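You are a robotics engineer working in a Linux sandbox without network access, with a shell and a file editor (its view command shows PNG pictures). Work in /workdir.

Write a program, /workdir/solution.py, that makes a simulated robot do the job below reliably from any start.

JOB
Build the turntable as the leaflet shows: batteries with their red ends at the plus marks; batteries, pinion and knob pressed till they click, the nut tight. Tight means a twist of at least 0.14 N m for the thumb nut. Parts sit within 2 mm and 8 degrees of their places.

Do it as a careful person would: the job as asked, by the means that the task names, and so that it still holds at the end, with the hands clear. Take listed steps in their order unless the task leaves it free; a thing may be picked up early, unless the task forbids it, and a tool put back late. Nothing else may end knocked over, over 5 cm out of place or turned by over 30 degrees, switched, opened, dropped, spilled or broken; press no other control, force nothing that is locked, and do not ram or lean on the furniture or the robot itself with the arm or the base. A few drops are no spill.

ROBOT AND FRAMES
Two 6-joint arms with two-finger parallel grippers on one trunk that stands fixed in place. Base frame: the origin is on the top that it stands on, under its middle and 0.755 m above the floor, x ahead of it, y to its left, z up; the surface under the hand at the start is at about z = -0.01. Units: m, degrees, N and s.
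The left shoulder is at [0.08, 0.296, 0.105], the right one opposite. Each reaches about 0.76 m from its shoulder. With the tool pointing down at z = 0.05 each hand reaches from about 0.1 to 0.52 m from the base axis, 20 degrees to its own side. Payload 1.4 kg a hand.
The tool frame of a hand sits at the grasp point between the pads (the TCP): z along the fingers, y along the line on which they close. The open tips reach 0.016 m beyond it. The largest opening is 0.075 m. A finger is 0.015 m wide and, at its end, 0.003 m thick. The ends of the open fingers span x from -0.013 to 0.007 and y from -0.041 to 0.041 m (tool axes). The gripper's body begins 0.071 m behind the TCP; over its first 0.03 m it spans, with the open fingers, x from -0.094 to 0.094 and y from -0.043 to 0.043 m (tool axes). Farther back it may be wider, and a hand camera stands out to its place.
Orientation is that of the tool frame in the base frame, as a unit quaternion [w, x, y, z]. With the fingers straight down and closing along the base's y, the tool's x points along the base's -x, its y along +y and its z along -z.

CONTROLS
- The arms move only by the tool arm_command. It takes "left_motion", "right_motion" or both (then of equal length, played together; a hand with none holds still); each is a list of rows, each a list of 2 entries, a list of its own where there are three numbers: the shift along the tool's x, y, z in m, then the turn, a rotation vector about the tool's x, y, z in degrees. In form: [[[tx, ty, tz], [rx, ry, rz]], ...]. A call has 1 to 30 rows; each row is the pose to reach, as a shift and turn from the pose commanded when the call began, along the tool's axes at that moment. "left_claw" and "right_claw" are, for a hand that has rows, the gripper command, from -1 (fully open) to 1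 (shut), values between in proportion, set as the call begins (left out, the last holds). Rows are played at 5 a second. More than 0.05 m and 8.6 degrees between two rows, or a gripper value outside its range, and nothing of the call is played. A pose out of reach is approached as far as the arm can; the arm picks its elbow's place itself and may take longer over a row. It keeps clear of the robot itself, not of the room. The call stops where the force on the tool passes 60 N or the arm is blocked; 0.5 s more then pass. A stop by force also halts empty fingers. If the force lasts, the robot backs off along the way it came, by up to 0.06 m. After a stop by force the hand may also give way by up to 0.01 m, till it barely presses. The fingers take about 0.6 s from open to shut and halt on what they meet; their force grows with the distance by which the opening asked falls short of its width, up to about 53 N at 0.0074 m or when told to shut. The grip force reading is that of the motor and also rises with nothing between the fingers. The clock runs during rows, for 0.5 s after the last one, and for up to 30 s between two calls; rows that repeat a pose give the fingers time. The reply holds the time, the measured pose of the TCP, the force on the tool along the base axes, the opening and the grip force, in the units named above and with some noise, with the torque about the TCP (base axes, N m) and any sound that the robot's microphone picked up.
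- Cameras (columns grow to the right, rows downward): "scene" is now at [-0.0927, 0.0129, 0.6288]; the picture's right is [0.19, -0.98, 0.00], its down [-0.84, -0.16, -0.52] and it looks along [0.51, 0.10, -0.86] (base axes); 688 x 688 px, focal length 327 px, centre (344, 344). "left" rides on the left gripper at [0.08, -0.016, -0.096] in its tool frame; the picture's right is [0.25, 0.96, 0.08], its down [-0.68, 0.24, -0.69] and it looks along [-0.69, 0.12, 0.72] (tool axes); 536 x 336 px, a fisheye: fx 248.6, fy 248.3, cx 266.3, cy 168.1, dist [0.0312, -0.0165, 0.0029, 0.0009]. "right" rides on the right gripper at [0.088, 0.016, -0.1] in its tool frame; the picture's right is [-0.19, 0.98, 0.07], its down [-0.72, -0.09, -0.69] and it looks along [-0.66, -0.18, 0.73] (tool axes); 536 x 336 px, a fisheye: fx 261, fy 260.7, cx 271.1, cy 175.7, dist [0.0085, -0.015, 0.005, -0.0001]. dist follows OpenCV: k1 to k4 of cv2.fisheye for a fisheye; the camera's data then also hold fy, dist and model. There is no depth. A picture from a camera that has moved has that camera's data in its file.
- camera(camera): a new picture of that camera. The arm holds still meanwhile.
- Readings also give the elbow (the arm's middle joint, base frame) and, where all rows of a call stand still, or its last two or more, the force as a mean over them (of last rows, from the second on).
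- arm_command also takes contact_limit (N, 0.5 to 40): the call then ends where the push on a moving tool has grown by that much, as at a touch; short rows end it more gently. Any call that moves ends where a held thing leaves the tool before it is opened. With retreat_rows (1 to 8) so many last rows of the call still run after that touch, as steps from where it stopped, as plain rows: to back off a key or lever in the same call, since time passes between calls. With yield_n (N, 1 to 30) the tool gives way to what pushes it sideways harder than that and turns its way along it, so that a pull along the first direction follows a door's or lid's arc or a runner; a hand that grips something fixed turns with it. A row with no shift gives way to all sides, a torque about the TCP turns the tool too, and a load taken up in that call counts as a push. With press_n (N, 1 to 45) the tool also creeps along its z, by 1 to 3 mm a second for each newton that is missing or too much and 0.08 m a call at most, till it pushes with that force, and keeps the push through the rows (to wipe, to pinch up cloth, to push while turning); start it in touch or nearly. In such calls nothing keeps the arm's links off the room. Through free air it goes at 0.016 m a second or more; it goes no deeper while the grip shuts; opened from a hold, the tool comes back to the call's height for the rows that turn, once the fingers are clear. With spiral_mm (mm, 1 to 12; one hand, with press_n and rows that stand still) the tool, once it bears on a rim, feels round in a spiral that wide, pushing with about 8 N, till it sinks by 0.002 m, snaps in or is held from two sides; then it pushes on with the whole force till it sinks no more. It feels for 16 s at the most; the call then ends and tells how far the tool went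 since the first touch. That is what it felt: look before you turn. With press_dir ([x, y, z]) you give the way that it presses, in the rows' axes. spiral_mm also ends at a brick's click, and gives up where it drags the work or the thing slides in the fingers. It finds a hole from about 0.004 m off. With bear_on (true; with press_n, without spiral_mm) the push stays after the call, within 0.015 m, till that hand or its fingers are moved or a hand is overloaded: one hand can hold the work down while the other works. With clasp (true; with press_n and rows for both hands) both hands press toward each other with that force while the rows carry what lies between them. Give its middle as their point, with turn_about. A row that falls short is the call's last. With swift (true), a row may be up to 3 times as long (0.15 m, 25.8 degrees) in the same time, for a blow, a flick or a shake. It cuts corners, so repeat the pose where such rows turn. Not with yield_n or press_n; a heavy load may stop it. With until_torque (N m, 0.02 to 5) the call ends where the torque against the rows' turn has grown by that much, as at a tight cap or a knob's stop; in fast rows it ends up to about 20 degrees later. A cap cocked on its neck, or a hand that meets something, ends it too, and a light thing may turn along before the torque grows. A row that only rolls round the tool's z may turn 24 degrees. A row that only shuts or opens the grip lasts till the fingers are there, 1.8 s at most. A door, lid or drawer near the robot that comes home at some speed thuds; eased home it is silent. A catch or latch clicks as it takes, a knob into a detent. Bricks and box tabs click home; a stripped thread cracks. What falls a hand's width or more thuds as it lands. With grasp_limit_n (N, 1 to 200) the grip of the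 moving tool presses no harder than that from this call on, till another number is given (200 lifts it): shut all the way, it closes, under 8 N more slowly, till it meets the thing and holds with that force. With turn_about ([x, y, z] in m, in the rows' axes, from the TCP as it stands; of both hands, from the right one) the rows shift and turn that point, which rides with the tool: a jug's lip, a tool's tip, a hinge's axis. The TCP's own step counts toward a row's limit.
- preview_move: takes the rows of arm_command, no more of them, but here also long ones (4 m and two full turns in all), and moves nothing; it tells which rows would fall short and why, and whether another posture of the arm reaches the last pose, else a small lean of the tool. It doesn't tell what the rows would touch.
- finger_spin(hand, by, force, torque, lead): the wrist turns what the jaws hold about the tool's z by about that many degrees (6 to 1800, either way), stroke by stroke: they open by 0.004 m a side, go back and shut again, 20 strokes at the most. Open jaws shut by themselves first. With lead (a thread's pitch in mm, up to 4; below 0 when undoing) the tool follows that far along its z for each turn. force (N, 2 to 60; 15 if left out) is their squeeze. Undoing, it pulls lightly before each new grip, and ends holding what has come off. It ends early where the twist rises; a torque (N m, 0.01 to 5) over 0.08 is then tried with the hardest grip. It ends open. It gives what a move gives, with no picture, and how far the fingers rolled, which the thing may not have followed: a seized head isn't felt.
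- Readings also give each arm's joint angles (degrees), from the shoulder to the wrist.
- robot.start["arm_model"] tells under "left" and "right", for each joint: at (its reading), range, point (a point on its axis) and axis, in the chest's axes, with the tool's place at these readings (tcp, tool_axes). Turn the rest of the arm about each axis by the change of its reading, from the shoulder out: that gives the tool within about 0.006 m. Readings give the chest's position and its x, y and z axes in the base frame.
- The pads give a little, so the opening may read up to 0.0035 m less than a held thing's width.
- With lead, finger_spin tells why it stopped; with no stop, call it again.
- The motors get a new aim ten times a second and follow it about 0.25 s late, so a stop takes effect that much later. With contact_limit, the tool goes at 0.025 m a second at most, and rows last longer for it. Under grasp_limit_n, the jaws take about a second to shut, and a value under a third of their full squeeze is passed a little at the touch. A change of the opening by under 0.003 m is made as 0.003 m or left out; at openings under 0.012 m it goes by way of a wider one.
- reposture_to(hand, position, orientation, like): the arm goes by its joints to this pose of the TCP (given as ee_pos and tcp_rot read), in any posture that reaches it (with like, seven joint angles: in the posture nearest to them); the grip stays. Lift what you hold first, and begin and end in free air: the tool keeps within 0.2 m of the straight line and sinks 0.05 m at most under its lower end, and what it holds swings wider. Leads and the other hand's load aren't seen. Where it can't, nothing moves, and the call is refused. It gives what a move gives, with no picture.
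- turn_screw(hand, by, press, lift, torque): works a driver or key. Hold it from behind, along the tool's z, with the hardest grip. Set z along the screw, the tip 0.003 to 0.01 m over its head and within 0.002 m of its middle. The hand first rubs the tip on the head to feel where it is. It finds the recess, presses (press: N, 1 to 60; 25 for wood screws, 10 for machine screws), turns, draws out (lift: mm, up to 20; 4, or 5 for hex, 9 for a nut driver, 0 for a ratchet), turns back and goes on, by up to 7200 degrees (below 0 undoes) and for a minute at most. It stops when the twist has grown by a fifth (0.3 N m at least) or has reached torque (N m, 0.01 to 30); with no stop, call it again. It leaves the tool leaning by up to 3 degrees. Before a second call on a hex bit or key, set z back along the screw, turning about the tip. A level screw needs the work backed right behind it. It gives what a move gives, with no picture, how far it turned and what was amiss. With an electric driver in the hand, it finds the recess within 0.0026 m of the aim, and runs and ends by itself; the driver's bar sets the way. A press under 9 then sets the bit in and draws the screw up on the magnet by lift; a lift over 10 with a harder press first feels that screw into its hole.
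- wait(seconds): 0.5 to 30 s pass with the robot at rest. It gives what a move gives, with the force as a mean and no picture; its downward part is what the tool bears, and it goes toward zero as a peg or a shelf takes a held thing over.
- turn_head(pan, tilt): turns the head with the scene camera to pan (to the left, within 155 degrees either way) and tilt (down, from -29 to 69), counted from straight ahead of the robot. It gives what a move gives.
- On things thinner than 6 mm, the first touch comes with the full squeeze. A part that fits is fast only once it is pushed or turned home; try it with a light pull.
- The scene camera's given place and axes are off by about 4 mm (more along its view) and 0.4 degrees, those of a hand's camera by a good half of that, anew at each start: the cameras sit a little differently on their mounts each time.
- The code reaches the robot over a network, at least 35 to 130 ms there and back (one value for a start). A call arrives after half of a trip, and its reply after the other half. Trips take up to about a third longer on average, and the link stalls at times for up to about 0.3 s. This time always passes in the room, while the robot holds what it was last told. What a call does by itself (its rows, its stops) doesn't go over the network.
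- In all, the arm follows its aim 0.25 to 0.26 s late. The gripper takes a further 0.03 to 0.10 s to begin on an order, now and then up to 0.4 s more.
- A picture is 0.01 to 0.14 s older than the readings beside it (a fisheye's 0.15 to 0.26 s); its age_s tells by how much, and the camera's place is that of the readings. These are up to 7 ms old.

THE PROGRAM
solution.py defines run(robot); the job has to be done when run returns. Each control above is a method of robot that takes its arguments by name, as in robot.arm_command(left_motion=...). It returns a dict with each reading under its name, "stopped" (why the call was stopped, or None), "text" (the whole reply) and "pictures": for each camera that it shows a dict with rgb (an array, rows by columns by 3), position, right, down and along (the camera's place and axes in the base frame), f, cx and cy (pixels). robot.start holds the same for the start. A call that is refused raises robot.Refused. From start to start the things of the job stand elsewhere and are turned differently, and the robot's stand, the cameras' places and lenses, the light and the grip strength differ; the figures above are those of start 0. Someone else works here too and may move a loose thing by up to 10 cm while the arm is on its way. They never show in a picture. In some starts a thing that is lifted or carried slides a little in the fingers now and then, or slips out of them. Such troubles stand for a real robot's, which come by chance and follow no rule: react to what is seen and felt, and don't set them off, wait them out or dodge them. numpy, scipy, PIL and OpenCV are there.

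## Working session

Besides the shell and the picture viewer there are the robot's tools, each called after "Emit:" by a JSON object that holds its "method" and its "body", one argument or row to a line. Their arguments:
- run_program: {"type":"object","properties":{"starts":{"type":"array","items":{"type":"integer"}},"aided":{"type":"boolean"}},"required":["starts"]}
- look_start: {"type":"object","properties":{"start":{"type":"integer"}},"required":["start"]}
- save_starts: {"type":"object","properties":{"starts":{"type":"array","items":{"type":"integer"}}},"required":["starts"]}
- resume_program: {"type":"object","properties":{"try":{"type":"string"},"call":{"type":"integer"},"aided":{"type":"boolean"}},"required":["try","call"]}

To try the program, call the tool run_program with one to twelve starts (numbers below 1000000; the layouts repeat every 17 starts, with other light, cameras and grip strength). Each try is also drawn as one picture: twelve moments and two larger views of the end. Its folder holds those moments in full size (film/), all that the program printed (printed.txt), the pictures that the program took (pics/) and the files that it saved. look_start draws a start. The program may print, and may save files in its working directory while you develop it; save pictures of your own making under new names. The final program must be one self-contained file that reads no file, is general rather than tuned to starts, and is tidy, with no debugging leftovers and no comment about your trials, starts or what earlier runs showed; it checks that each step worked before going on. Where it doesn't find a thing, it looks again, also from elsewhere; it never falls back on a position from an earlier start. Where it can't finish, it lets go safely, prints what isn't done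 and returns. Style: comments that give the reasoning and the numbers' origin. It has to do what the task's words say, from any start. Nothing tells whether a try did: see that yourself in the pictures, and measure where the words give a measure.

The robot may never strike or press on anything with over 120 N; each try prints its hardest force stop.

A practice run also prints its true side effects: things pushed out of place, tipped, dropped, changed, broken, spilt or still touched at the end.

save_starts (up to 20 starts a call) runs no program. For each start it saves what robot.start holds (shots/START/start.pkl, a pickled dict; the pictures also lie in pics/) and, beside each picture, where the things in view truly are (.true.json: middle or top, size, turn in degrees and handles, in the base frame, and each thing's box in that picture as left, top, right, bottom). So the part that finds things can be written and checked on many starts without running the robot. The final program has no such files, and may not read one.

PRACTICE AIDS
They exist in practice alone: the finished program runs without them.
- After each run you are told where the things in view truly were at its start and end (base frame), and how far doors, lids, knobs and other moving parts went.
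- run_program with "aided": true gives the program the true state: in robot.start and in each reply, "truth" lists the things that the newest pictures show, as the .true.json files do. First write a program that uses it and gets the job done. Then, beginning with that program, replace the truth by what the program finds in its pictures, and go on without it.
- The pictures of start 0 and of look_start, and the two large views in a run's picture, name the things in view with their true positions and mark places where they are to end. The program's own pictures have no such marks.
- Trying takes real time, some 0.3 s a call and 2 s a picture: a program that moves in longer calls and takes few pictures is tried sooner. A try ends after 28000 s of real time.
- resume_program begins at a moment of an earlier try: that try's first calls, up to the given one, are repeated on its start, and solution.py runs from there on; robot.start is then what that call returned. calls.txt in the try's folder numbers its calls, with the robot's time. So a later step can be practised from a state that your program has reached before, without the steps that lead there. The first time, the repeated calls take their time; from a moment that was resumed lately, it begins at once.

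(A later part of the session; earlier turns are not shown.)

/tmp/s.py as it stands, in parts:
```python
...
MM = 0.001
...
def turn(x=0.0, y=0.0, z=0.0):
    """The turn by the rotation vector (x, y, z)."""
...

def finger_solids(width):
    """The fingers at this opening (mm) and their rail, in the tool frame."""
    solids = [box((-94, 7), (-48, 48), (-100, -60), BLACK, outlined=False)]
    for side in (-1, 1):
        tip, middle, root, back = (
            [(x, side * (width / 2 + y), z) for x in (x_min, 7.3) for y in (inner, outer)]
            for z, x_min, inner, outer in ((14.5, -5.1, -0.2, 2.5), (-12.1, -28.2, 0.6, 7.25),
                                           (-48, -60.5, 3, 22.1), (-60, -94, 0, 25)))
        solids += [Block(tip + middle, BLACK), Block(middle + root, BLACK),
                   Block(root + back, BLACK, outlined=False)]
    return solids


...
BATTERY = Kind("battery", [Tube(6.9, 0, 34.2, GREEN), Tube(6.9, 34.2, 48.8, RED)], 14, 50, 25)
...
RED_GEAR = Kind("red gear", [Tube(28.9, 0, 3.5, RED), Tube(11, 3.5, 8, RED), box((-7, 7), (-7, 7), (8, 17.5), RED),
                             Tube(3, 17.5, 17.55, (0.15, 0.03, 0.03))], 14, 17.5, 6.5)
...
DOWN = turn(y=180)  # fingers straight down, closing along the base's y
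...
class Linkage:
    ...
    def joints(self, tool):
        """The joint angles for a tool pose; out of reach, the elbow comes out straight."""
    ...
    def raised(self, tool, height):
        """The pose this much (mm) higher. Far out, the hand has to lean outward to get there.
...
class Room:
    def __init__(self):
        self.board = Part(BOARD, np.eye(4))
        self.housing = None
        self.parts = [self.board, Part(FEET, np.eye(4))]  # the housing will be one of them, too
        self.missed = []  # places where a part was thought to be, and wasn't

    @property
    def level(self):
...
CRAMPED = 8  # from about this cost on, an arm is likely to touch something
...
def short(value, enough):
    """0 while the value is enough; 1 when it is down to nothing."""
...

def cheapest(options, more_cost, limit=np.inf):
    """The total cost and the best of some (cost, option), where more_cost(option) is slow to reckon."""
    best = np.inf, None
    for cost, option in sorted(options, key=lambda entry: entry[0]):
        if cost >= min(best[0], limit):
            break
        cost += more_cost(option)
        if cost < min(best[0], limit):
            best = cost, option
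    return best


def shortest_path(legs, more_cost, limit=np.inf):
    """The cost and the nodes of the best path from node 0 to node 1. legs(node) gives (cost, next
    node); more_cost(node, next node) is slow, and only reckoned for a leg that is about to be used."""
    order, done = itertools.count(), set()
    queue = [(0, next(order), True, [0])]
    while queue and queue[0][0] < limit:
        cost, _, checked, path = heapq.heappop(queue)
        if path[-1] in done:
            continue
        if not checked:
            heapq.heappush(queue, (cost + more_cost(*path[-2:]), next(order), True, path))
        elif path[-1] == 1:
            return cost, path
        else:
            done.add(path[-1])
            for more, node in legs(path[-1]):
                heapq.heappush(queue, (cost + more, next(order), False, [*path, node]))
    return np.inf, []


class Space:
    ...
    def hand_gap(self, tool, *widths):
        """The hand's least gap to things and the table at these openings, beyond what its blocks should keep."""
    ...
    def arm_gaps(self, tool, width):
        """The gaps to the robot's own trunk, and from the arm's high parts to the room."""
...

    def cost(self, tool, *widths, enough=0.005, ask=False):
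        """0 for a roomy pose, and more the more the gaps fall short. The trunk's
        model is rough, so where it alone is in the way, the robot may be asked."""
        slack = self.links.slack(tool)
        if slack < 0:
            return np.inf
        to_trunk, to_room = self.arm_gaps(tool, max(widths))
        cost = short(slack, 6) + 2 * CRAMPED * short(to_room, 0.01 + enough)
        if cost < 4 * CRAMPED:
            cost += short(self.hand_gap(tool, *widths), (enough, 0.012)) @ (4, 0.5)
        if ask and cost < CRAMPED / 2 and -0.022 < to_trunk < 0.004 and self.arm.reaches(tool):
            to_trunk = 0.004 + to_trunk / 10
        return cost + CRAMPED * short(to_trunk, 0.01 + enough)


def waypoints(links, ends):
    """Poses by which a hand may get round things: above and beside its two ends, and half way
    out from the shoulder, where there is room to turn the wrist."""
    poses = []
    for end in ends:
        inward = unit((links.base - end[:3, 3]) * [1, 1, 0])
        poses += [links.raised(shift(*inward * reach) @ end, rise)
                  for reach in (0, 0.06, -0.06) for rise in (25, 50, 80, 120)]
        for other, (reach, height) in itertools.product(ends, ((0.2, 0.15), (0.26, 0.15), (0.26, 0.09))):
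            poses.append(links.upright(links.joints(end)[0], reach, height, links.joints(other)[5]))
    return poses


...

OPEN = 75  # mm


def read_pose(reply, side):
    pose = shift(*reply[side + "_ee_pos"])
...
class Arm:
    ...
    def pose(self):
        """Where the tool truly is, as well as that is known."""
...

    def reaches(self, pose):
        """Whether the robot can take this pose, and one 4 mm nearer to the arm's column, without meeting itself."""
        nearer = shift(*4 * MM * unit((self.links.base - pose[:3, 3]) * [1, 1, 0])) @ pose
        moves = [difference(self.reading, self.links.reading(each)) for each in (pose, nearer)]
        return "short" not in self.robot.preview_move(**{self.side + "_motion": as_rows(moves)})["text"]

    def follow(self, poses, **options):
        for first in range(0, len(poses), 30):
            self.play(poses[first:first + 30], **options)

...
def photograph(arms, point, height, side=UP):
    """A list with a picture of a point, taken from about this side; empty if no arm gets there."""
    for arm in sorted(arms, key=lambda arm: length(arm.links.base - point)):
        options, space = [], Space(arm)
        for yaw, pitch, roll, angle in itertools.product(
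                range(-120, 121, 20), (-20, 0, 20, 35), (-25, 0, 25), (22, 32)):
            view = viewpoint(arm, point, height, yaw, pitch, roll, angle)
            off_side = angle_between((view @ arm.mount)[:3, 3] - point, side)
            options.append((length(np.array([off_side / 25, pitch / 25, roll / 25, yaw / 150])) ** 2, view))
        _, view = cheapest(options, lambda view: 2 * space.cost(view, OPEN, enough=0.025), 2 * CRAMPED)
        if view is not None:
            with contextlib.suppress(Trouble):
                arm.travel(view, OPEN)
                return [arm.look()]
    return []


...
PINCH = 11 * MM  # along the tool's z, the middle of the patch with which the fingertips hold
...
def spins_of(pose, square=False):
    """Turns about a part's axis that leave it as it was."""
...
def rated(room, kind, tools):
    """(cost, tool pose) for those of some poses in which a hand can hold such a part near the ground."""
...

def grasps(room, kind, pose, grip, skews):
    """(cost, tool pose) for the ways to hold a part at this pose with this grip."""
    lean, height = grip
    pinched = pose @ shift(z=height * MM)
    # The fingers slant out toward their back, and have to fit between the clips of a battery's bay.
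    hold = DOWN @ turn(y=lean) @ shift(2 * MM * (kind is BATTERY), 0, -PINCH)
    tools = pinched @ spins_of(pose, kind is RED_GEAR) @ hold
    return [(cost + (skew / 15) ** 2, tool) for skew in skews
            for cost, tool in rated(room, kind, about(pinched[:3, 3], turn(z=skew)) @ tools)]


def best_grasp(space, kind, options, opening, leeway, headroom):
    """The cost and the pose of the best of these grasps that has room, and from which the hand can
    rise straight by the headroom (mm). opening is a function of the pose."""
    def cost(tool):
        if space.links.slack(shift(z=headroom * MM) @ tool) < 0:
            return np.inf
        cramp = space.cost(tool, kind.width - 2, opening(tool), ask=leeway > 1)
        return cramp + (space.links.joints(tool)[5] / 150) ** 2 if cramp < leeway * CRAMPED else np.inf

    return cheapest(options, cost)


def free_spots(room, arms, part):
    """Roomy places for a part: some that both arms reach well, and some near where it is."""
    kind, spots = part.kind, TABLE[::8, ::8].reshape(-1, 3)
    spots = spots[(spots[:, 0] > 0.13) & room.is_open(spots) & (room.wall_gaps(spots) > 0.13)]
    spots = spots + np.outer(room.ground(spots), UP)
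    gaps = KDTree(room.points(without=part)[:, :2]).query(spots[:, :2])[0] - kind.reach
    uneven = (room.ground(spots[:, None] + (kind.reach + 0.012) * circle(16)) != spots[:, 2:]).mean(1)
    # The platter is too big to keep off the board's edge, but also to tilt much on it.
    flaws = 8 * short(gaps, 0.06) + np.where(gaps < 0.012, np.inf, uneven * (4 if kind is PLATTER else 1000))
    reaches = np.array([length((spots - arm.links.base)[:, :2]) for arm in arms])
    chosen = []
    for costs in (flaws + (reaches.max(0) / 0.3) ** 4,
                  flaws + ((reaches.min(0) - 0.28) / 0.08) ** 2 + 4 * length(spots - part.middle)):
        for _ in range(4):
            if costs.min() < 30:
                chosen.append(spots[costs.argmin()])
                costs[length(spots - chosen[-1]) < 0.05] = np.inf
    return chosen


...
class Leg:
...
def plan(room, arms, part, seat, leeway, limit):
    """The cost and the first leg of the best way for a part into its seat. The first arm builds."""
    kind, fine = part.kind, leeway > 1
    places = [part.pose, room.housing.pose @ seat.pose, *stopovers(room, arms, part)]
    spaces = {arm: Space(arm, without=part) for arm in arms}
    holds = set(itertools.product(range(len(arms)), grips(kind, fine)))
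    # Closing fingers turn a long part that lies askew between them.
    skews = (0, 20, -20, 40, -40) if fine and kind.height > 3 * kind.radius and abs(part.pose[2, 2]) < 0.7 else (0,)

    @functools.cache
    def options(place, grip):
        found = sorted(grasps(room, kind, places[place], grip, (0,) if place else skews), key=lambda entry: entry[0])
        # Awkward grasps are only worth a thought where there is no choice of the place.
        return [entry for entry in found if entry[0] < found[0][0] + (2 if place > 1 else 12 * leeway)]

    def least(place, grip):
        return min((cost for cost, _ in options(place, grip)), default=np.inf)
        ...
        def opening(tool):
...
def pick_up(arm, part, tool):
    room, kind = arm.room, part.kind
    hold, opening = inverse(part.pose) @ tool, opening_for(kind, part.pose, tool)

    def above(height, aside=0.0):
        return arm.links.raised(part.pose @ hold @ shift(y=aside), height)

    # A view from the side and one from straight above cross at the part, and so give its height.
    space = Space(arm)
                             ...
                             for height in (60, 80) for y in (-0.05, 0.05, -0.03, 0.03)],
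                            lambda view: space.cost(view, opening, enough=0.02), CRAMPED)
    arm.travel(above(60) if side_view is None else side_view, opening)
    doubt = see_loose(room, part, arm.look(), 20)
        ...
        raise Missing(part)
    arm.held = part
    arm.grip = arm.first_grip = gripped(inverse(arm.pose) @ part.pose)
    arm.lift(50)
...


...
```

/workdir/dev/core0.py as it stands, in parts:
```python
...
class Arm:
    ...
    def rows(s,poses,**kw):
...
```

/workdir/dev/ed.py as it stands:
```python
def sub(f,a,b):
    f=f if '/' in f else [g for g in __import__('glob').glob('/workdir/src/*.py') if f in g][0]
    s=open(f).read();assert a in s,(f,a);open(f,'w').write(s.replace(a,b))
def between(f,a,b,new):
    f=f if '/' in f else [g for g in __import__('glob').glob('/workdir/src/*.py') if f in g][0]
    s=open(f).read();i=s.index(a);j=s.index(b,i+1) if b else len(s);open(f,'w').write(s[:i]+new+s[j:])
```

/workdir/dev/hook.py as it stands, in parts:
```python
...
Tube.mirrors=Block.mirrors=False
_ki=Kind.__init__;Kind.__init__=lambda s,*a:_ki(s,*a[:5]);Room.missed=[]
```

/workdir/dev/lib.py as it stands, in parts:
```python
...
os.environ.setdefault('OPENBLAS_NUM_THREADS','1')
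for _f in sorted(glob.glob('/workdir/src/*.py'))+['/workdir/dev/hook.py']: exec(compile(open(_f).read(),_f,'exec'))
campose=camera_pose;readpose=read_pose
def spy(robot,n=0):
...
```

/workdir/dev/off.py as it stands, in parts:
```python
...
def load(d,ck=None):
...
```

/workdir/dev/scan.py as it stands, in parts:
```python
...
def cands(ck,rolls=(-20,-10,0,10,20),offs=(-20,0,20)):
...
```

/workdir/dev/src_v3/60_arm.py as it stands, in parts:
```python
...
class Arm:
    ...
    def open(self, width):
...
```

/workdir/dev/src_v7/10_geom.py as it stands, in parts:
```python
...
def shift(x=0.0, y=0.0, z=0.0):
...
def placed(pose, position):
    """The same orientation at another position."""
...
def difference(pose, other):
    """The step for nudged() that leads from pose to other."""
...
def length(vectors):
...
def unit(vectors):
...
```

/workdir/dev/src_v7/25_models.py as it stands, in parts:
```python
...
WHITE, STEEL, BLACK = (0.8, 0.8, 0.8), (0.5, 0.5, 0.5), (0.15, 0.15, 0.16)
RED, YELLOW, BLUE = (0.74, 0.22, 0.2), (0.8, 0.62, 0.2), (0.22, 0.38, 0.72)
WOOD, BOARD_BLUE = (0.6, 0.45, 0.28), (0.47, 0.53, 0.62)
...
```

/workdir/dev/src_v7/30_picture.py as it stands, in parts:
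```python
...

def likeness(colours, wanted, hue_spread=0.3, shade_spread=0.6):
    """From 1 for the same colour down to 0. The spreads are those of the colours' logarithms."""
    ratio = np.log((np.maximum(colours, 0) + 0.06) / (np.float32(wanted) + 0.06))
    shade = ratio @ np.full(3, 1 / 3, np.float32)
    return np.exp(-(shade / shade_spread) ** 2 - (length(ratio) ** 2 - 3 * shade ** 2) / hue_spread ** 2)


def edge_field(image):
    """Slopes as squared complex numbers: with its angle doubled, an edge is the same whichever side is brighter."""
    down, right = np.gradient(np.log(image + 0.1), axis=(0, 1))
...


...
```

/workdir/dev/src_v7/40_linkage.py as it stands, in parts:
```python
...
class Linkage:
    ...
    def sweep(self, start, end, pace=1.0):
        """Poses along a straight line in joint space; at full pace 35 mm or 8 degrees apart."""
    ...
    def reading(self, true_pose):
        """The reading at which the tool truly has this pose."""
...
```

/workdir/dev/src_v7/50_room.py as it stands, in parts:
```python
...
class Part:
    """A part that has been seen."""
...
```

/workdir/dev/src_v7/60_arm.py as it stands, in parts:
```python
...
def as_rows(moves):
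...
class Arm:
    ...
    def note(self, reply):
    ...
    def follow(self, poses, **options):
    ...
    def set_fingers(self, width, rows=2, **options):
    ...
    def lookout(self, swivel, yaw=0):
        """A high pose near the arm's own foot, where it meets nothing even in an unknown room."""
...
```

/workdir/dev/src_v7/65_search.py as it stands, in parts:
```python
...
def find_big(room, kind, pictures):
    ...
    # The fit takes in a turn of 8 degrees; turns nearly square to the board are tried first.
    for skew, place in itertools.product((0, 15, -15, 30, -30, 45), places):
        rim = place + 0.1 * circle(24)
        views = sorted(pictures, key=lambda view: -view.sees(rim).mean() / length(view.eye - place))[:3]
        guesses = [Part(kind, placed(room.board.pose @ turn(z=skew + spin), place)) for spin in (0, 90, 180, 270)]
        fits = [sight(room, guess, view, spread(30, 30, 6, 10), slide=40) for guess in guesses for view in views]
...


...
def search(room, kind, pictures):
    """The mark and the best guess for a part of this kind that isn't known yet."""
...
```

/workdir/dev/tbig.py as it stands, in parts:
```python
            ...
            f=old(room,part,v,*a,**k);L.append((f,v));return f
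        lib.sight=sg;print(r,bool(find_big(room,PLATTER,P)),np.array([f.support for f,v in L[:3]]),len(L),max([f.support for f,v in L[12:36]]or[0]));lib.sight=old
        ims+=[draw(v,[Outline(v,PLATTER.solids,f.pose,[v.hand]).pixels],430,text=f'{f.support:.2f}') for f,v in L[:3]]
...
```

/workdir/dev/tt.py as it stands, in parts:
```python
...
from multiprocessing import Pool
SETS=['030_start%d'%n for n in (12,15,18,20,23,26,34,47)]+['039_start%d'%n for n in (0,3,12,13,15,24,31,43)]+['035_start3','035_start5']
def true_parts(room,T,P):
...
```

```bash
cd /workdir && cat > dev/selfe.py <<'E'
import sys,re;sys.path.insert(0,'/workdir/dev')
from selfa import *
T=np.array([(a+b)/2 for a,b in B]);rng=np.random.default_rng(0)
FREE=np.array([rows[-1] for rows,txt,_ in D if 'every' in txt])
def gaps(x,T):
    s=x[8:].reshape(-1,4);c=np.einsum('nij,kj->nki',T[:,:3,:3],s[:,:3])+T[:,None,:3,3]*1e3-np.r_[L.base[:2]*1e3,0]
    a=c-[x[2],0,0];a[...,2]-=np.clip(c[...,2],x[0],x[1])
    b=c-[x[3],0,x[4]];b[...,1]-=np.clip(b[...,1],x[5],x[6])
    return np.concatenate([length(a)-s[:,3],length(b)-s[:,3]-x[7]],1)
def res(x): return np.r_[gaps(x,T).min(1),np.minimum(0,gaps(x,FREE).min(1))]
if __name__=='__main__':
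  for K in (3,4,6):
    best=None
    for t in range(25):
        x=np.r_[50,rng.uniform(80,130),0,0,0,-90,90,0,np.c_[rng.uniform(-90,110,K),rng.uniform(-40,40,K),rng.uniform(-130,0,K),np.full(K,80)].ravel()]
        r=least_squares(res,x,loss='soft_l1',f_scale=2,max_nfev=60)
        if best is None or r.cost<best.cost: best=r
    print(K,np.percentile(best.fun[:len(T)],[0,5,25,75,95,100]),best.x[:8]);print(np.c_[best.x[8:].reshape(-1,4),np.bincount(gaps(best.x,T).argmin(1),minlength=2*K).reshape(2,-1).T])
E
python dev/selfe.py
```

```text
3 [-22.66 -11.18  -2.99   3.66  10.29  19.85] [105.32 104.99   5.95  22.17  42.11 -78.64  81.13 -37.13]
[[ -14.81    1.68  -21.31  109.46   36.    123.  ]
 [  87.     15.29 -102.85   76.32  116.     12.  ]
 [ -27.36    0.08  -61.01  126.29  213.     72.  ]]
4 [-21.9  -10.66  -3.01   3.44   9.7   19.63] [132.87 104.74   5.94  20.3   41.78 -77.76  80.56 -35.53]
[[ -14.22    1.64  -21.46  109.28   35.    124.  ]
 [  87.23   15.41 -102.85   76.22  116.     12.  ]
 [ -25.42   -0.5   -60.04  125.31  199.     64.  ]
 [ -71.95   39.59  -59.8    87.96    9.     13.  ]]
6 [-21.18  -7.97  -2.55   2.63   7.66  20.83] [212.27 104.27   3.84  14.42  42.44 -74.25  78.45 -31.97]
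[[ -25.36    8.21  -59.12  120.74  115.     38.  ]
 [  -0.53  -31.32    2.03   75.97   10.     57.  ]
 [  81.24   15.92  -75.93   71.01   68.      6.  ]
 [  91.14   16.42 -109.85   73.69   70.      9.  ]
 [ -21.79  -23.08  -59.44  107.27  117.     39.  ]
 [   1.5    38.13   10.58   69.05   14.     29.  ]]
```

```bash
cd /workdir && cat > dev/selfc.py <<'E'
import sys;sys.path.insert(0,'/workdir/dev')
import scan,lib,re
from lib import *
def run(robot):
    job,arm,part,out=scan.cands('042_start29/ck1243.pkl',rolls=(-30,-20,-10,0,10,20,30),offs=(-20,-10,0,10,20));arm.robot=lib.spy(robot);arm.note(robot.start);L=arm.links
    arm.follow(L.sweep(arm.pose,arm.lookout(0)));res=[]
    for off in (0,10,20):
      arm.set_fingers(36+2*off,rows=5)
      for e in out:
        if abs(e[3])!=off: continue
        t=e[8];o=unit((t[:3,3]-L.base)*[1,1,0])*.7+[.3,0,0]
        rows=[shift(*o*r*MM)@t for r in range(60,-1,-3)]
        way=L.sweep(arm.pose,rows[0]);rows=[way[k] for k in np.linspace(0,len(way)-1,6).astype(int)[:-1]]+rows
        txt=robot.preview_move(right_motion=as_rows([difference(arm.reading,L.reading(p)) for p in rows]))['text']
        m=re.search(r'\(row (\d+): ([^;]*);',txt);res.append((e,3*(len(rows)+1-int(m[1])) if m else 0,m and m[2]))
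    pickle.dump(res,open('self.pkl','wb'));print(len(res))
E
```

```text
(no output)
```

Emit:
{"method": "run_program", "body": {
  "starts": [29],
  "aided": true
}}

```text
start 29: the program ran to its end; ended at 81 s after 422 calls; force stops 0; side effects: none; picture: runs/044_start29/film.png
truly, at the start (base frame, m): motor middle [0.232, 0.018, 0.008], turned -53.0 degrees; blue gear middle [0.25, 0.589, 0.008], turned 155.0 degrees; yellow gear middle [0.21, 0.385, 0.008], turned -78.0 degrees; red gear middle [0.248, 0.45, 0.01], turned -14.0 degrees; ball post middle [0.115, 0.183, 0.0], turned -87.0 degrees; ball post middle [0.229, 0.511, 0.024], turned 20.0 degrees; ball post middle [0.173, 0.447, 0.024], turned 170.0 degrees; ball post middle [0.174, 0.542, 0.024], turned 88.0 degrees; platter middle [0.334, -0.337, 0.012], turned -12.0 degrees; pinion middle [0.153, -0.024, -0.002], turned 144.0 degrees; battery middle [0.438, -0.131, 0.008], turned 113.0 degrees; battery middle [0.297, -0.059, -0.001], turned 17.0 degrees; battery middle [0.4, -0.035, 0.008], turned 85.0 degrees; thumb nut middle [0.119, -0.354, 0.008], turned 0.0 degrees; speed knob middle [0.161, -0.237, 0.009], turned 60.0 degrees; turntable leaflet middle [0.406, 0.506, 0.133], turned -93.0 degrees
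truly, at the end (base frame, m): motor middle [0.232, 0.018, 0.008], turned -53.0 degrees; blue gear middle [0.25, 0.589, 0.008], turned 155.0 degrees; yellow gear middle [0.21, 0.385, 0.008], turned -78.0 degrees; red gear middle [0.248, 0.45, 0.01], turned -14.0 degrees; ball post middle [0.115, 0.183, 0.0], turned -87.0 degrees; ball post middle [0.229, 0.511, 0.024], turned 20.0 degrees; ball post middle [0.173, 0.447, 0.024], turned 170.0 degrees; ball post middle [0.174, 0.542, 0.024], turned 88.0 degrees; platter middle [0.334, -0.337, 0.012], turned -12.0 degrees; pinion middle [0.153, -0.024, -0.002], turned 144.0 degrees; battery middle [0.438, -0.131, 0.008], turned 113.0 degrees; battery middle [0.297, -0.059, -0.001], turned 17.0 degrees; battery middle [0.4, -0.035, 0.008], turned 85.0 degrees; thumb nut middle [0.119, -0.354, 0.008], turned 0.0 degrees; speed knob middle [0.161, -0.237, 0.009], turned 60.0 degrees; turntable leaflet middle [0.406, 0.506, 0.133], turned -93.0 degrees
418
```

```bash
cd /workdir && python - <<'E'
import sys;sys.path.insert(0,'dev')
from off import *
R=pickle.load(open('runs/044_start29/self.pkl','rb'))
for r,o in itertools.product((0,10,20,30),(0,10,20)):
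    for e,s,w in sorted([x for x in R if abs(x[0][2])==r and abs(x[0][3])==o],key=lambda x:x[1])[:3]: print(np.array(e[:8]),s,w)
E
```

```text
[40.   30.    0.    0.   16.81  3.26 -9.76 29.56] 3 the arm would meet the robot's body
[ 30.    20.     0.     0.    15.75   4.8  -10.68  17.21] 6 the arm would meet the robot's body
[ 50.    30.     0.     0.    14.29   1.88 -12.5   29.92] 9 the arm would meet the robot's body
[ 30.    30.     0.   -10.    20.08   4.89  -1.29  22.55] 0 None
[ 20.    20.     0.   -10.    18.34   5.76  -4.54  15.17] 3 the arm would meet the robot's body
[ 40.    30.     0.   -10.    17.79   3.26  -5.12  22.16] 3 the arm would meet the robot's body
[ 20.    20.     0.   -20.    19.26   5.76  -0.75   5.92] 0 None
[ 20.    30.     0.   -20.    23.07   6.58   3.9   15.71] 0 None
[ 30.    30.     0.   -20.    21.08   4.89  -1.36  14.09] 0 None
[10.   10.   10.    0.   18.34  7.89 -7.75  4.31] 0 None
[10.   20.   10.    0.   21.78  7.77 -5.78  9.98] 0 None
[10.   30.   10.    0.   20.01  6.92 -0.42 13.82] 0 None
[ 10.    20.    10.   -10.    22.6    9.39   3.25   0.35] 0 None
[ 10.    30.    10.   -10.    20.53   3.45   4.64   4.2 ] 0 None
[ 20.    30.    10.   -10.    21.06   3.45   6.61   1.16] 0 None
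[ 50.    30.    10.   -20.    19.8   -0.02   4.55   2.03] 0 None
[ 60.    30.    10.   -20.    17.31  -0.02   1.68  10.87] 6 the arm would meet the robot's body
[ 30.    20.   -10.   -20.    14.65   1.9   -9.49  22.08] 9 the arm would meet the robot's body
[60.   30.   20.    0.   18.56 -0.31  2.63  8.96] 0 None
[70.   30.   20.    0.   15.9  -0.31 -1.99 20.84] 0 None
[-120.    -30.    -20.      0.     11.59    3.42    0.08   10.23] 6 the arm would meet the robot's body
[-60.     0.   -20.    10.    17.74   3.14 -23.64   1.03] 3 the arm would meet the robot's body
[-50.     0.   -20.    10.    16.54   3.71 -28.27   8.71] 3 the arm would meet the robot's body
[-120.    -30.    -20.     10.     12.42    3.42    8.11    3.66] 6 the arm would meet the robot's body
[-40.    10.   -20.    20.    20.07  -0.05 -23.86   7.45] 0 None
[ 0.   30.   20.   20.   16.02  2.4  -9.48  6.87] 0 None
[-80.   -10.   -20.    20.    17.49   2.01  -2.37   8.4 ] 3 the arm would meet the robot's body
[-50.     0.   -30.     0.    18.55   4.04 -22.38  15.47] 0 None
[-50.    10.   -30.     0.    20.63   3.36 -12.56   1.55] 0 None
[-40.    10.   -30.     0.    21.16   4.31 -23.57  13.23] 0 None
[-110.    -30.    -30.     10.     13.68   -2.97    8.19   12.24] 0 None
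[-100.    -30.    -30.     10.     14.99   -2.97    2.33   28.97] 0 None
[-100.    -20.    -30.     10.     16.75   -0.5     4.37   11.64] 0 None
[-60.   -10.   -30.   -20.    15.56   8.4  -23.34   5.92] 30 the arm would meet the robot's body
[-60.   -20.   -30.   -20.    12.4    7.75 -29.97  22.99] 33 the arm would meet the robot's body
[-70.   -20.   -30.   -20.    14.17   7.11 -22.74  21.35] 39 the arm would meet the robot's body
```

```bash
cd /workdir && cat > /tmp/e1.py <<'E'
import sys;sys.path.insert(0,'/workdir/dev')
from ed import *
between('55_','def cheapest','def shortest_path','''def cheapest(options, *more_costs, limit=np.inf):
    """The total cost and the best of some (cost, option). The further costs are slow functions
    of an option, so each is only reckoned for an option that still leads."""
    queue = sorted((cost, order, 0, option) for order, (cost, option) in enumerate(options))
    while queue and queue[0][0] < limit:
        cost, order, stage, option = heapq.heappop(queue)
        if stage == len(more_costs):
            return cost, option
        heapq.heappush(queue, (cost + more_costs[stage](option), order, stage + 1, option))
    return np.inf, None


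''')
between('55_','    def cost(self, tool','def waypoints','''    def cost(self, tool, *widths, enough=0.005, daring=0.0):
        """0 for a roomy pose, and more the more the gaps fall short. daring (m) is added to the trunk's gap."""
        slack = self.links.slack(tool)
        if slack < 0:
            return np.inf
        to_trunk, to_room = self.arm_gaps(tool, max(widths))
        cost = short(slack, 6) + CRAMPED * short([to_trunk + daring, to_room], 0.01 + enough) @ (1, 2)
        if cost < 4 * CRAMPED:
            cost += short(self.hand_gap(tool, *widths), (enough, 0.012)) @ (4, 0.5)
        return cost

    def refusal(self, tool):
        """An endless cost for a pose that the robot's own guard against meeting itself bars. That
        guard works with other shapes, and steps in anywhere from 45 mm of this model's gap down."""
        return np.inf if self.arm_gaps(tool, OPEN)[0] < 0.045 and not self.arm.reaches(tool) else 0


''')
sub('60_','OPEN = 75  # mm\n\n\n','')
sub('25_','def finger_solids(width):','OPEN = 75  # the fingers\' widest opening\n\n\ndef finger_solids(width):')
between('60_','    def reaches','    def follow','''    def reaches(self, pose):
        """Whether the robot would come down to this pose, with 3 mm to spare toward its own body."""
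        nearer = shift(*3 * MM * unit((self.links.base - pose[:3, 3]) * [1, 1, 0])) @ pose
        poses = [*self.links.sweep(self.pose, self.links.raised(pose, 60), pace=4), shift(z=15 * MM) @ nearer, nearer]
        moves = [difference(self.reading, self.links.reading(each)) for each in poses]
        return "body" not in self.robot.preview_move(**{self.side + "_motion": as_rows(moves)})["text"]

''')
sub('75_','enough=0.025), 2 * CRAMPED)','enough=0.025), limit=2 * CRAMPED)')
sub('85_','enough=0.02), CRAMPED)','enough=0.02), limit=CRAMPED)')
between('80_','def grasps(','def free_spots','''def grasps(room, kind, pose, grip, skews):
    """(cost, tool pose) for the ways to hold a part at this pose with this grip. The fingers
    may come askew to the part's axis by some angles, as they turn it when they close."""
    lean, height = grip
    pinched = pose @ shift(z=height * MM) @ spins_of(pose, kind is RED_GEAR)
    # The fingers slant out toward their back, and have to fit between the clips of a battery's bay.
    hold = DOWN @ turn(y=lean) @ shift(2 * MM * (kind is BATTERY), 0, -PINCH)
    return [(cost + (skew / 15) ** 2, tool) for skew in skews
            for cost, tool in rated(room, kind, pinched @ turn(x=skew) @ hold)]


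def best_grasp(space, kind, options, opening, leeway, headroom):
    """The cost and the pose of the best of these grasps that has room, and from which the hand can
    rise straight by the headroom (mm). opening is a function of the pose."""
    def cost(tool):
        if space.links.slack(shift(z=headroom * MM) @ tool) < 0:
            return np.inf
        cramp = space.cost(tool, kind.width - 2, opening(tool), daring=0.012)
        failures = sum(length(difference(tool, other)) < 15 for other in space.room.failed)
        return cramp + (space.links.joints(tool)[5] / 150) ** 2 + failures if cramp < leeway * CRAMPED else np.inf

    return cheapest(options, cost, space.refusal)


''')
sub('80_','''    # Closing fingers turn a long part that lies askew between them.
    skews = (0, 20, -20, 40, -40) if fine and kind.height > 3 * kind.radius and abs(part.pose[2, 2]) < 0.7 else (0,)
''','''    # A long part that lies is turned most easily.
    skew = 20 if kind.height > 3 * kind.radius and abs(part.pose[2, 2]) < 0.7 else 10
    skews = skew * np.arange(-2, 3) if fine else (0,)
''')
sub('50_',"and wasn't\n","and wasn't\n        self.failed = []  # tool poses with which a part was to be picked up, and wasn't\n")
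sub('85_',"    # A view from the side and","    room.failed.append(tool)\n    # A view from the side and")
sub('85_',"    arm.held = part\n","    room.failed.pop()\n    arm.held = part\n")
sub('/workdir/dev/hook.py','Room.missed=[]','Room.missed=[];Room.failed=[]')
E
python /tmp/e1.py; python dev/build.py /tmp/s.py; dev/lg 042_start41 0 2000 150 | grep -i "FIND yellow\|loose yellow" | head -20; ls runs/042_start41 | grep yellow | head; cat dev/crop.py
```

```text
undefined set() unused set()
unused in outline {'eye'}
2189 lines
FIND yellow gear 0 0.48 [175.92 620.54 11.45] [-0. -0.03 1. ]
FIND yellow gear 1 0.32 [176.35 619.55 12.53] [-0.01 -0.02 1. ]
FIND yellow gear 2 0.33 [176.26 620.15 13.62] [-0.01 -0.02 1. ]
FIND yellow gear 3 0.33 [176.26 620.15 13.62] [-0.01 -0.02 1. ]
FIND yellow gear 4 0.38 [178.37 619.06 12.95] [0. -0.02 1. ]
FIND yellow gear 5 0.44 [176.17 618.98 12.48] [0.01 -0.02 1. ]
loose yellow gear [1.27 1.95 0.46] [0.07 0.09 -0.02] 0.88 103 mark 0.28
loose yellow gear [-0.38 -0.62 0.5 ] [-0.01 0.21 0. ] 0.82 115 mark 0.25
FIND yellow gear 0 0.35 [180.19 619.41 9.35] [0.03 -0.02 1. ]
FIND yellow gear 1 0.3 [177.28 619.2 12.23] [-0.02 -0.02 1. ]
FIND yellow gear 2 0.32 [177.25 619.74 13.45] [-0. -0.02 1. ]
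FIND yellow gear 3 0.32 [177.25 619.74 13.45] [-0. -0.02 1. ]
FIND yellow gear 4 0.36 [178.61 619.34 13.1 ] [-0. -0.02 1. ]
FIND yellow gear 5 0.42 [175.97 619.19 11.77] [0.01 -0.03 1. ]
FIND yellow gear 6 0.42 [175.97 619.19 11.77] [0.01 -0.03 1. ]
loose yellow gear [3.14 1.07 1.12] [0.13 0.15 -0.09] 0.9 104 mark 0.3
loose yellow gear [-1.63 0.35 -0.1 ] [0.16 0.57 0.17] 0.82 114 mark 0.25
FIND yellow gear 0 0.31 [179.92 619.42 8.99] [0.03 -0.02 1. ]
FIND yellow gear 1 0.25 [-62.27 708.26 12.71] [0.03 0.08 1. ]
FIND yellow gear 2 0.23 [-37.3 274.05 -24.9 ] [-0.05 -0.05 1. ]
o0830_loose_yellow_gear.jpg
o0832_loose_yellow_gear.jpg
o0966_loose_yellow_gear.jpg
o0968_loose_yellow_gear.jpg
# crop.py run ck x y z [lo hi] ... : nearest views of a point
import sys;sys.path.insert(0,'/workdir/dev')
from off import *
ims=[]
for spec in sys.argv[1:]:
    r,x,y,z,lo,hi=spec.split(',');d='/workdir/runs/'+r
    f=sorted(glob.glob(d+'/ck*.pkl'),key=lambda f:int(f.split('ck')[-1][:-4]))[0];job=pickle.load(open(f,'rb'));A={a.side:a for a in job.arms}
    p=np.array([x,y,z],float)*MM
    P=[(s['n'],A[s['cam']].develop(s,s['read'][s['cam']+'_gripper_width']*1e3)) for s in shots(d+'/shots.pk') if int(lo)<=s['n']<=int(hi)]
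    P=sorted([(n,v) for n,v in P if v.sees(p[None])[0]],key=lambda e:length(e[1].eye-p))[:6]
    row=[draw(v,[v.pixels(p[None])],215,pad=45,text=f'{n} {length(v.eye-p)*1e3:.0f}') for n,v in P]
    ims+=row+[np.zeros((215,215,3),np.uint8)]*(6-len(row))
save('/tmp/a.png',tile(ims,6))
```

```bash
cd /workdir && python dev/crop.py 042_start41,177,620,10,0,900; sed -i "s/+\['035_start3','035_start5'\]/+['035_start3','035_start5']+['042_start%d'%n for n in (29,38,41,48,64)]/" dev/tt.py; python dev/tt.py > /tmp/tt.out; python - <<'E'
import pickle,numpy as np,collections
np.set_printoptions(precision=2,suppress=True,linewidth=200)
R=pickle.load(open('/tmp/tt.pkl','rb'))
for r in dict.fromkeys(e[0] for e in R):
    o=[]
    for k in('yellow gear','red gear','blue gear','thumb nut','ball post'):
        E=[e for e in R if e[0]==r and e[1]==k]
        if E: o.append('%s %.2f'%(np.median(np.vstack([e[6] for e in E]),0),np.mean([e[4] for e in E])))
    print(r,*o,sep=' | ')
E
```

```text
030_start12 | [0.91 0.76 0.22] 0.87 | [0.67 0.21 0.15] 0.79 | [0.2  0.35 0.7 ] 0.88 | [0.45 0.34 0.05] 0.83 | [0.16 0.16 0.16] 0.94
030_start15 | [0.76 0.6  0.1 ] 0.51 | [0.67 0.2  0.12] 0.69 | [0.31 0.42 0.74] 0.77 | [0.47 0.36 0.11] 0.88 | [0.15 0.14 0.15] 0.94
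030_start18 | [0.71 0.52 0.19] 0.76 | [0.53 0.16 0.24] 0.52 | [0.14 0.28 0.46] 0.80 | [0.46 0.33 0.01] 0.35 | [0.15 0.15 0.15] 0.92
030_start20 | [0.78 0.69 0.26] 0.71 | [0.57 0.25 0.22] 0.67 | [0.22 0.33 0.61] 0.90 | [0.46 0.35 0.13] 0.72 | [0.17 0.18 0.18] 0.95
030_start23 | [0.88 0.63 0.13] 0.62 | [0.72 0.19 0.3 ] 0.57 | [0.19 0.42 0.75] 0.79 | [0.58 0.42 0.18] 0.69 | [0.17 0.17 0.16] 0.92
030_start26 | [0.76 0.56 0.11] 0.68 | [0.65 0.16 0.17] 0.81 | [0.17 0.34 0.61] 0.80 | [0.49 0.37 0.06] 0.81 | [0.15 0.14 0.14] 0.94
030_start34 | [0.91 0.7  0.16] 0.63 | [0.75 0.22 0.22] 0.81 | [0.34 0.48 0.75] 0.78 | [0.48 0.4  0.14] 0.77 | [0.21 0.22 0.23] 0.88
030_start47 | [0.59 0.45 0.11] 0.70 | [0.56 0.14 0.16] 0.81 | [0.29 0.43 0.73] 0.85 | [0.49 0.34 0.05] 0.80 | [0.16 0.16 0.17] 0.91
039_start0 | [0.73 0.6  0.17] 0.91 | [0.58 0.24 0.24] 0.71 | [0.35 0.43 0.63] 0.68 | [0.43 0.37 0.13] 0.66 | [0.18 0.17 0.18] 0.92
039_start3 | [0.75 0.59 0.04] 0.27 | [0.62 0.2  0.18] 0.76 | [0.17 0.31 0.61] 0.84 | [0.5  0.35 0.16] 0.65 | [0.15 0.14 0.16] 0.94
039_start12 | [0.85 0.7  0.15] 0.64 | [0.72 0.24 0.17] 0.77 | [0.23 0.38 0.75] 0.83 | [0.42 0.34 0.05] 0.82 | [0.17 0.17 0.17] 0.95
039_start13 | [0.59 0.5  0.15] 0.83 | [0.54 0.2  0.13] 0.70 | [0.26 0.37 0.66] 0.86 | [0.5  0.36 0.1 ] 0.93 | [0.18 0.17 0.17] 0.90
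039_start15 | [0.78 0.63 0.12] 0.72 | [0.72 0.24 0.17] 0.74 | [0.28 0.4  0.73] 0.77 | [0.48 0.36 0.11] 0.84 | [0.16 0.15 0.17] 0.95
039_start24 | [0.71 0.56 0.14] 0.81 | [0.69 0.23 0.21] 0.83 | [0.24 0.37 0.64] 0.88 | [0.57 0.38 0.09] 0.94 | [0.13 0.12 0.12] 0.88
039_start31 | [0.77 0.59 0.23] 0.74 | [0.58 0.21 0.28] 0.51 | [0.19 0.33 0.55] 0.88 | [0.43 0.32 0.15] 0.57 | [0.12 0.12 0.12] 0.91
039_start43 | [0.71 0.58 0.29] 0.68 | [0.5  0.21 0.24] 0.58 | [0.32 0.38 0.62] 0.65 | [0.52 0.37 0.12] 0.89 | [0.14 0.15 0.16] 0.94
035_start3 | [0.75 0.58 0.04] 0.26 | [0.65 0.2  0.19] 0.74 | [0.17 0.33 0.64] 0.85 | [0.5  0.35 0.16] 0.65 | [0.14 0.13 0.14] 0.94
035_start5 | [0.9  0.67 0.26] 0.67 | [0.6  0.18 0.29] 0.46 | [0.19 0.35 0.59] 0.91 | [0.63 0.39 0.1 ] 0.91 | [0.16 0.16 0.17] 0.94
042_start29 | [0.92 0.75 0.24] 0.83 | [0.68 0.24 0.21] 0.84 | [0.23 0.39 0.73] 0.82 | [0.53 0.37 0.07] 0.89 | [0.16 0.16 0.17] 0.93
042_start38 | [0.59 0.49 0.09] 0.54 | [0.48 0.21 0.16] 0.68 | [0.33 0.39 0.66] 0.63 | [0.4  0.31 0.07] 0.86 | [0.16 0.16 0.17] 0.93
042_start41 | [0.82 0.64 0.03] 0.35 | [0.71 0.2  0.08] 0.48 | [0.23 0.36 0.69] 0.88 | [0.46 0.35 0.06] 0.87 | [0.16 0.15 0.15] 0.93
042_start48 | [0.61 0.5  0.12] 0.69 | [0.52 0.21 0.2 ] 0.69 | [0.16 0.28 0.52] 0.88 | [0.46 0.34 0.02] 0.56 | [0.16 0.15 0.15] 0.94
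042_start64 | [0.61 0.45 0.13] 0.77 | [0.65 0.21 0.26] 0.73 | [0.25 0.4  0.7 ] 0.89 | [0.55 0.38 0.07] 0.85 | [0.19 0.19 0.2 ] 0.90
```

View /tmp/a.png

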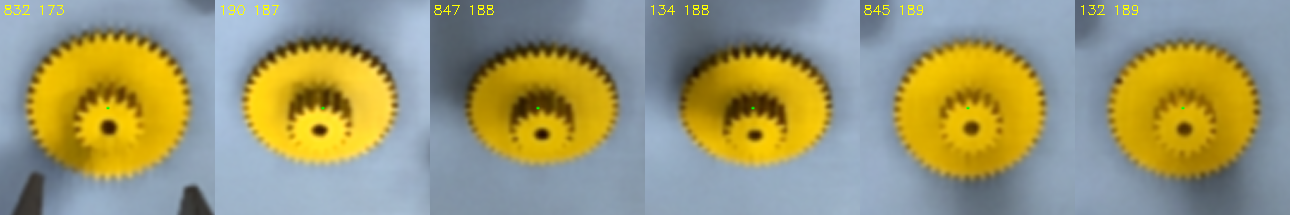

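```bash
cd /workdir && cat > /tmp/e2.py <<'E'
import sys;sys.path.insert(0,'/workdir/dev')
from ed import *
between('30_','def likeness','def edge_field','''def likeness(colours, wanted, hue_spread=0.3, shade_spread=0.6):
    """From 1 for the same colour down to 0. The spreads are relative to the brightness."""
    colours, wanted = np.maximum(colours, 0) + 0.06, np.float32(wanted) + np.full(3, 0.06, np.float32)
    seen, due = (each @ np.full((3, 1), 1 / 3, np.float32) for each in (colours, wanted))
    hue, shade = length(colours / seen - wanted / due), np.log(seen / due)[..., 0]
    return np.exp(-(shade / shade_spread) ** 2 - (hue / hue_spread) ** 2)


''')
sub('25_','(0.8, 0.62, 0.2)','(0.8, 0.62, 0.15)')
sub('65_','''    for skew, place in itertools.product((0, 15, -15, 30, -30, 45), places):''','''    # The round platter is turned about a point beside its middle, so as to try other distances.
    aside = shift(0.03 * (kind is PLATTER))
    for skew, place in itertools.product((0, 15, -15, 30, -30, 45), places):''')
sub('65_','''        guesses = [Part(kind, placed(room.board.pose @ turn(z=skew + spin), place)) for spin in (0, 90, 180, 270)]''','''        guesses = [Part(kind, placed(room.board.pose, place) @ turn(z=skew + 90 * k) @ aside) for k in range(4)]''')
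E
python /tmp/e2.py; sed -i 's/np.array(\[f.support for f,v in L\[:3\]\])/np.array([f.support for f,v in L[:12]])/' dev/tbig.py; python dev/tbig.py 042_start51 042_start48 039_start0 030_start34 042_start29 042_start38 042_start41 042_start64 039_start24 039_start31 039_start43 030_start47 030_start20 030_start23 030_start26; dev/lg 042_start29 665 830 150 | grep -v "^ #" | head -70
```

```text
042_start51 True [0.97 0.95 0.94 0.47 0.52 0.55 0.57 0.41 0.46 0.97 0.96 0.99] 12 0
042_start48 True [0.97 0.93 0.94 0.55 0.54 0.95 0.57 0.52 0.51 0.98 0.93 0.95] 12 0
039_start0 True [0.98 0.97 0.97 0.49 0.65 0.5  0.51 0.49 0.44 0.98 0.91 0.96] 12 0
030_start34 True [0.51 0.94 0.93 0.3  0.44 0.53 0.4  0.45 0.36 0.94 0.94 0.53] 12 0
042_start29 True [0.92 0.94 0.94 0.93 0.93 0.93 0.92 0.93 0.52 0.94 0.93 0.92] 12 0
042_start38 True [0.96 0.97 0.95 0.96 0.97 0.92 0.93 0.95 0.45 0.97 0.97 0.93] 12 0
042_start41 True [0.98 0.99 0.59 0.98 0.98 0.98 0.99 0.98 0.98 0.98 0.97 0.98] 12 0
042_start64 True [0.95 0.96 0.94 0.95 0.96 0.93 0.95 0.96 0.93 0.95 0.96 0.93] 12 0
039_start24 True [0.6  0.99 0.99 0.98 0.98 0.99 0.98 0.98 0.99 0.98 0.98 0.99] 12 0
039_start31 True [0.98 0.98 0.97 0.5  0.54 0.97 0.55 0.55 0.51 0.97 0.96 0.98] 12 0
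039_start43 True [0.93 0.95 0.98 0.95 0.95 0.66 0.53 0.51 0.62 0.95 0.97 0.94] 12 0
030_start47 True [0.95 0.99 0.98 0.96 0.51 0.98 0.96 0.98 0.99 0.95 0.99 0.99] 12 0
030_start20 True [0.97 0.96 0.94 0.64 0.97 0.94 0.65 0.96 0.61 0.98 0.97 0.94] 12 0
030_start23 True [0.97 0.95 0.93 0.96 0.96 0.95 0.97 0.94 0.96 0.96 0.94 0.98] 12 0
030_start26 True [0.99 0.98 0.98 0.99 0.99 0.99 0.54 0.6  0.57 0.98 0.98 0.99] 12 0
load ball post [-0.39 0.13 38.8 ] [0. -0. -1.] [-0.11 0.13 0.1 0.01 0.05 0. ] 0.76 59
release 0.1 [-7.93 -16.6 137.07 59.79 -0.15 35.29]
slid? 0.67 58 [0.45 0.07 -0.66 0.02 -1.31 0. ]
load ball post [-0.49 0.12 38.92] [0. -0. -1.] [-0.01 0.12 -0.01 0.03 0.05 0. ] 0.68 59
housing [-0.55 1.78 -0.78 0.24 -0.16 0.25] 0.75 796
housing [0.38 -0.34 0.34 -0.02 0.1 -0.2 ] 0.69 836
slid? 0.55 55 [0.35 -0.02 -0.39 0.03 -1.2 -0. ]
load ball post [-0.4 0.06 38.96] [0. 0. -1.] [-0.1 0.06 -0.05 -0.04 -0.05 0. ] 0.5 56
PECK hover [0.6 1.36 3.09]
housing [0.04 -0.67 0.28 -0.05 0.01 -0.08] 0.66 837
slid? 0.41 44 [0.72 -0.06 0.23 -0.02 -2.36 0. ]
load ball post [-0.36 0.17 38.86] [0. -0. -1.] [-0.14 0.17 0.04 0.01 0.1 0. ] 0.42 38
PECK [0. 0.] [0.83 0.48 -5.35] 0.0 [1.3 1.5 0.6]
TRUTH ball post [0.204, 0.256, 0.041] -45.0 0 belief-true [1.1 -0.8 -1.7] foot in housing [-66.91 60.95 17. ]
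housing [-0.14 -0.36 -0.05 -0.06 -0.07 -0.01] 0.65 818
slid? 0.46 39 [-1.55 1.15 -0.96 0.29 1.41 0.26]
load ball post [1.38 1.31 39.97] [-0.02 -0. -1. ] [0. 0. 0. 0. 0. 0.] 0.46 39
LOWER [-1.33 0.6 -1.71] 3.5 [1.4 0.8 5.7]
TRUTH ball post [0.204, 0.256, 0.03] -45.0 0 belief-true [-0.9 -1. -3.2] foot in housing [-65.92 60.98 6. ]
PRESS False
housing [-0.06 0.63 -0.25 0.13 0.01 0.14] 0.74 897
SEAT ball post [0.17 -0.1 -0.11] [-0.19 -0.18 -0. ] 0.74 43
TRUTH ball post [0.204, 0.256, 0.03] -45.0 0 belief-true [-0. -1.2 -1.7] foot in housing [-65.77 61.15 6. ]
CHECKPOINT platter 702 t 1154.1 cpu 274 03:02:37
plan platter [334.47 -339.34 11.12] 7.0 [[334.0, -339.0, 0.0], (1, 0.0, 13.0), [300.0, -30.0, -9.0], (0, 0.0, 13.0), [267.0, 190.0, 52.0]]
loose platter [-1.13 0.53 -1.9 ] [-0.21 -1.29 -0.01] 0.98 206 mark 0.88
loose platter [-0.02 1.92 0.53] [-0.13 0.16 -0.05] 0.95 229 mark 0.86
at grasp [0.17 -0.41 0.08 -0.08 -0.14 -0.09]
TRUTH platter [0.334, -0.337, 0.012] -12.0 0 belief-true [-0.6 0.7 -2.2] foot in housing 
load platter [-0.36 -0.01 22.74] [-0. -0. -1.] [0.33 -0.01 0.11 0.09 0.07 -0. ] 0.98 268
release 0.0 [48.37 32.84 87.63 59.51 -0.09 -0.37]
load platter [-0.2 0.01 22.61] [-0. -0. -1.] [0.17 0.01 0.24 0.15 0.12 -0. ] 0.86 267
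down [0.21 -0.03 9.04]
loose platter [7.57 -4.68 2.96] [-0.14 -1.07 -0.59] 0.5 223 mark 0.41
TRUTH platter [0.3, -0.028, 0.01] 124.0 4 belief-true [7.6 -6.8 -4.7] foot in housing 
CHECKPOINT platter 724 t 1184.6 cpu 278 03:03:24
plan platter [307.62 -34.84 5.28] 2.1 [[308.0, -35.0, -6.0], (0, 0.0, 13.0), [267.0, 190.0, 52.0]]
loose platter [-2.95 -1.58 5.71] [-0.82 0.57 -0.17] 0.61 219 mark 0.54
loose platter [-0.37 -0.65 0.36] [-0.2 0.13 -0.07] 0.5 259 mark 0.42
at grasp [0.59 -0.19 1.14 0.05 -0.12 -0.38]
TRUTH platter [0.3, -0.028, 0.01] 124.0 4 belief-true [3.9 -9.6 2.6] foot in housing 
slid? 0.64 296 [-4.98 -0.15 0.23 -0.1 -2.06 -0. ]
load platter [-0.92 -0.18 22.62] [0.01 0. -1. ] [-0.34 -0.18 0.16 -0.09 -0.47 -0. ] 0.53 298
hole 1.003975510597229 0.47244146 35.53908990487006
TRUTH platter [0.301, -0.03, 0.051] 124.0 4 belief-true [4.1 -7.9 3. ] foot in housing 
release 0.1 [-28.07 3.17 112.98 64.58 0.24 0.41]
slid? 0.47 296 [-1.99 -0.14 0.09 -0.07 -0.73 0. ]
load platter [-1.51 -0.17 22.44] [0.01 -0. -1. ] [0.24 -0.18 0.33 0.14 -0.41 -0. ] 0.43 294
hole 5.343209743499757 0.4001035 68.00210230593932
TRUTH platter [0.262, 0.194, 0.121] 151.0 3 belief-true [6.9 -3.7 0.5] foot in housing [-5.08 1.78 105. ]
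housing [-0.62 1.24 0.64 -0.19 -0.01 -0.09] 0.42 85
housing [-5.44 1.39 0.83 -0.25 -0.08 -0.05] 0.32 107
TROUBLE the housing isn't where it was
release 0.0 [-53.93 44.24 68.79 67.54 -0.14 -0.42]
slid? 0.61 294 [-4.75 0.23 0.26 -0.17 -2. -0.04]
load platter [-0.86 -0.26 22.73] [0.01 0. -1. ] [-0.43 -0.21 0.05 -0.14 -0.48 -0. ] 0.53 297
down [-0.36 -0.12 10.45]
loose platter [1.42 -0.8 9.74] [-0.05 -0.49 0. ] 0.43 259 mark 0.37
TRUTH platter [0.295, -0.022, 0.009] 126.0 4 belief-true [6. -8.8 3.1] foot in housing 
big housing 0 [0.75 0.8 0.72 0.29 0.32 0.27 0.42 0.53 0.47 0.28 0.3 0.31]
CHECKPOINT platter 774 t 1239.2 cpu 289 03:04:42
plan platter [301. -30.85 12.06] 2.1 [[301.0, -31.0, 1.0], (0, 0.0, 13.0), [268.0, 192.0, 53.0]]
loose platter [-1.94 1.08 -1.24] [-0.11 0.22 -0.03] 0.61 233 mark 0.53
loose platter [0.84 -0.2 0.94] [0.19 -0.42 0.01] 0.48 266 mark 0.41
at grasp [-0.36 -1.27 -1.22 0.1 -0.39 -0.1 ]
TRUTH platter [0.295, -0.022, 0.009] 126.0 4 belief-true [5.5 -7.7 3. ] foot in housing 
slid? 0.69 290 [-5.21 -0.29 0.11 0.05 -2.43 -0.02]
load platter [0.4 0.02 25.24] [-0. 0. -1.] [-0.4 0.02 -0.14 -0.06 -0.32 0. ] 0.51 290
hole 3.2653763294219975 0.40714097 40.0077906591426
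TRUTH platter [0.295, -0.023, 0.049] 126.0 4 belief-true [4.6 -7.2 3.3] foot in housing 
```

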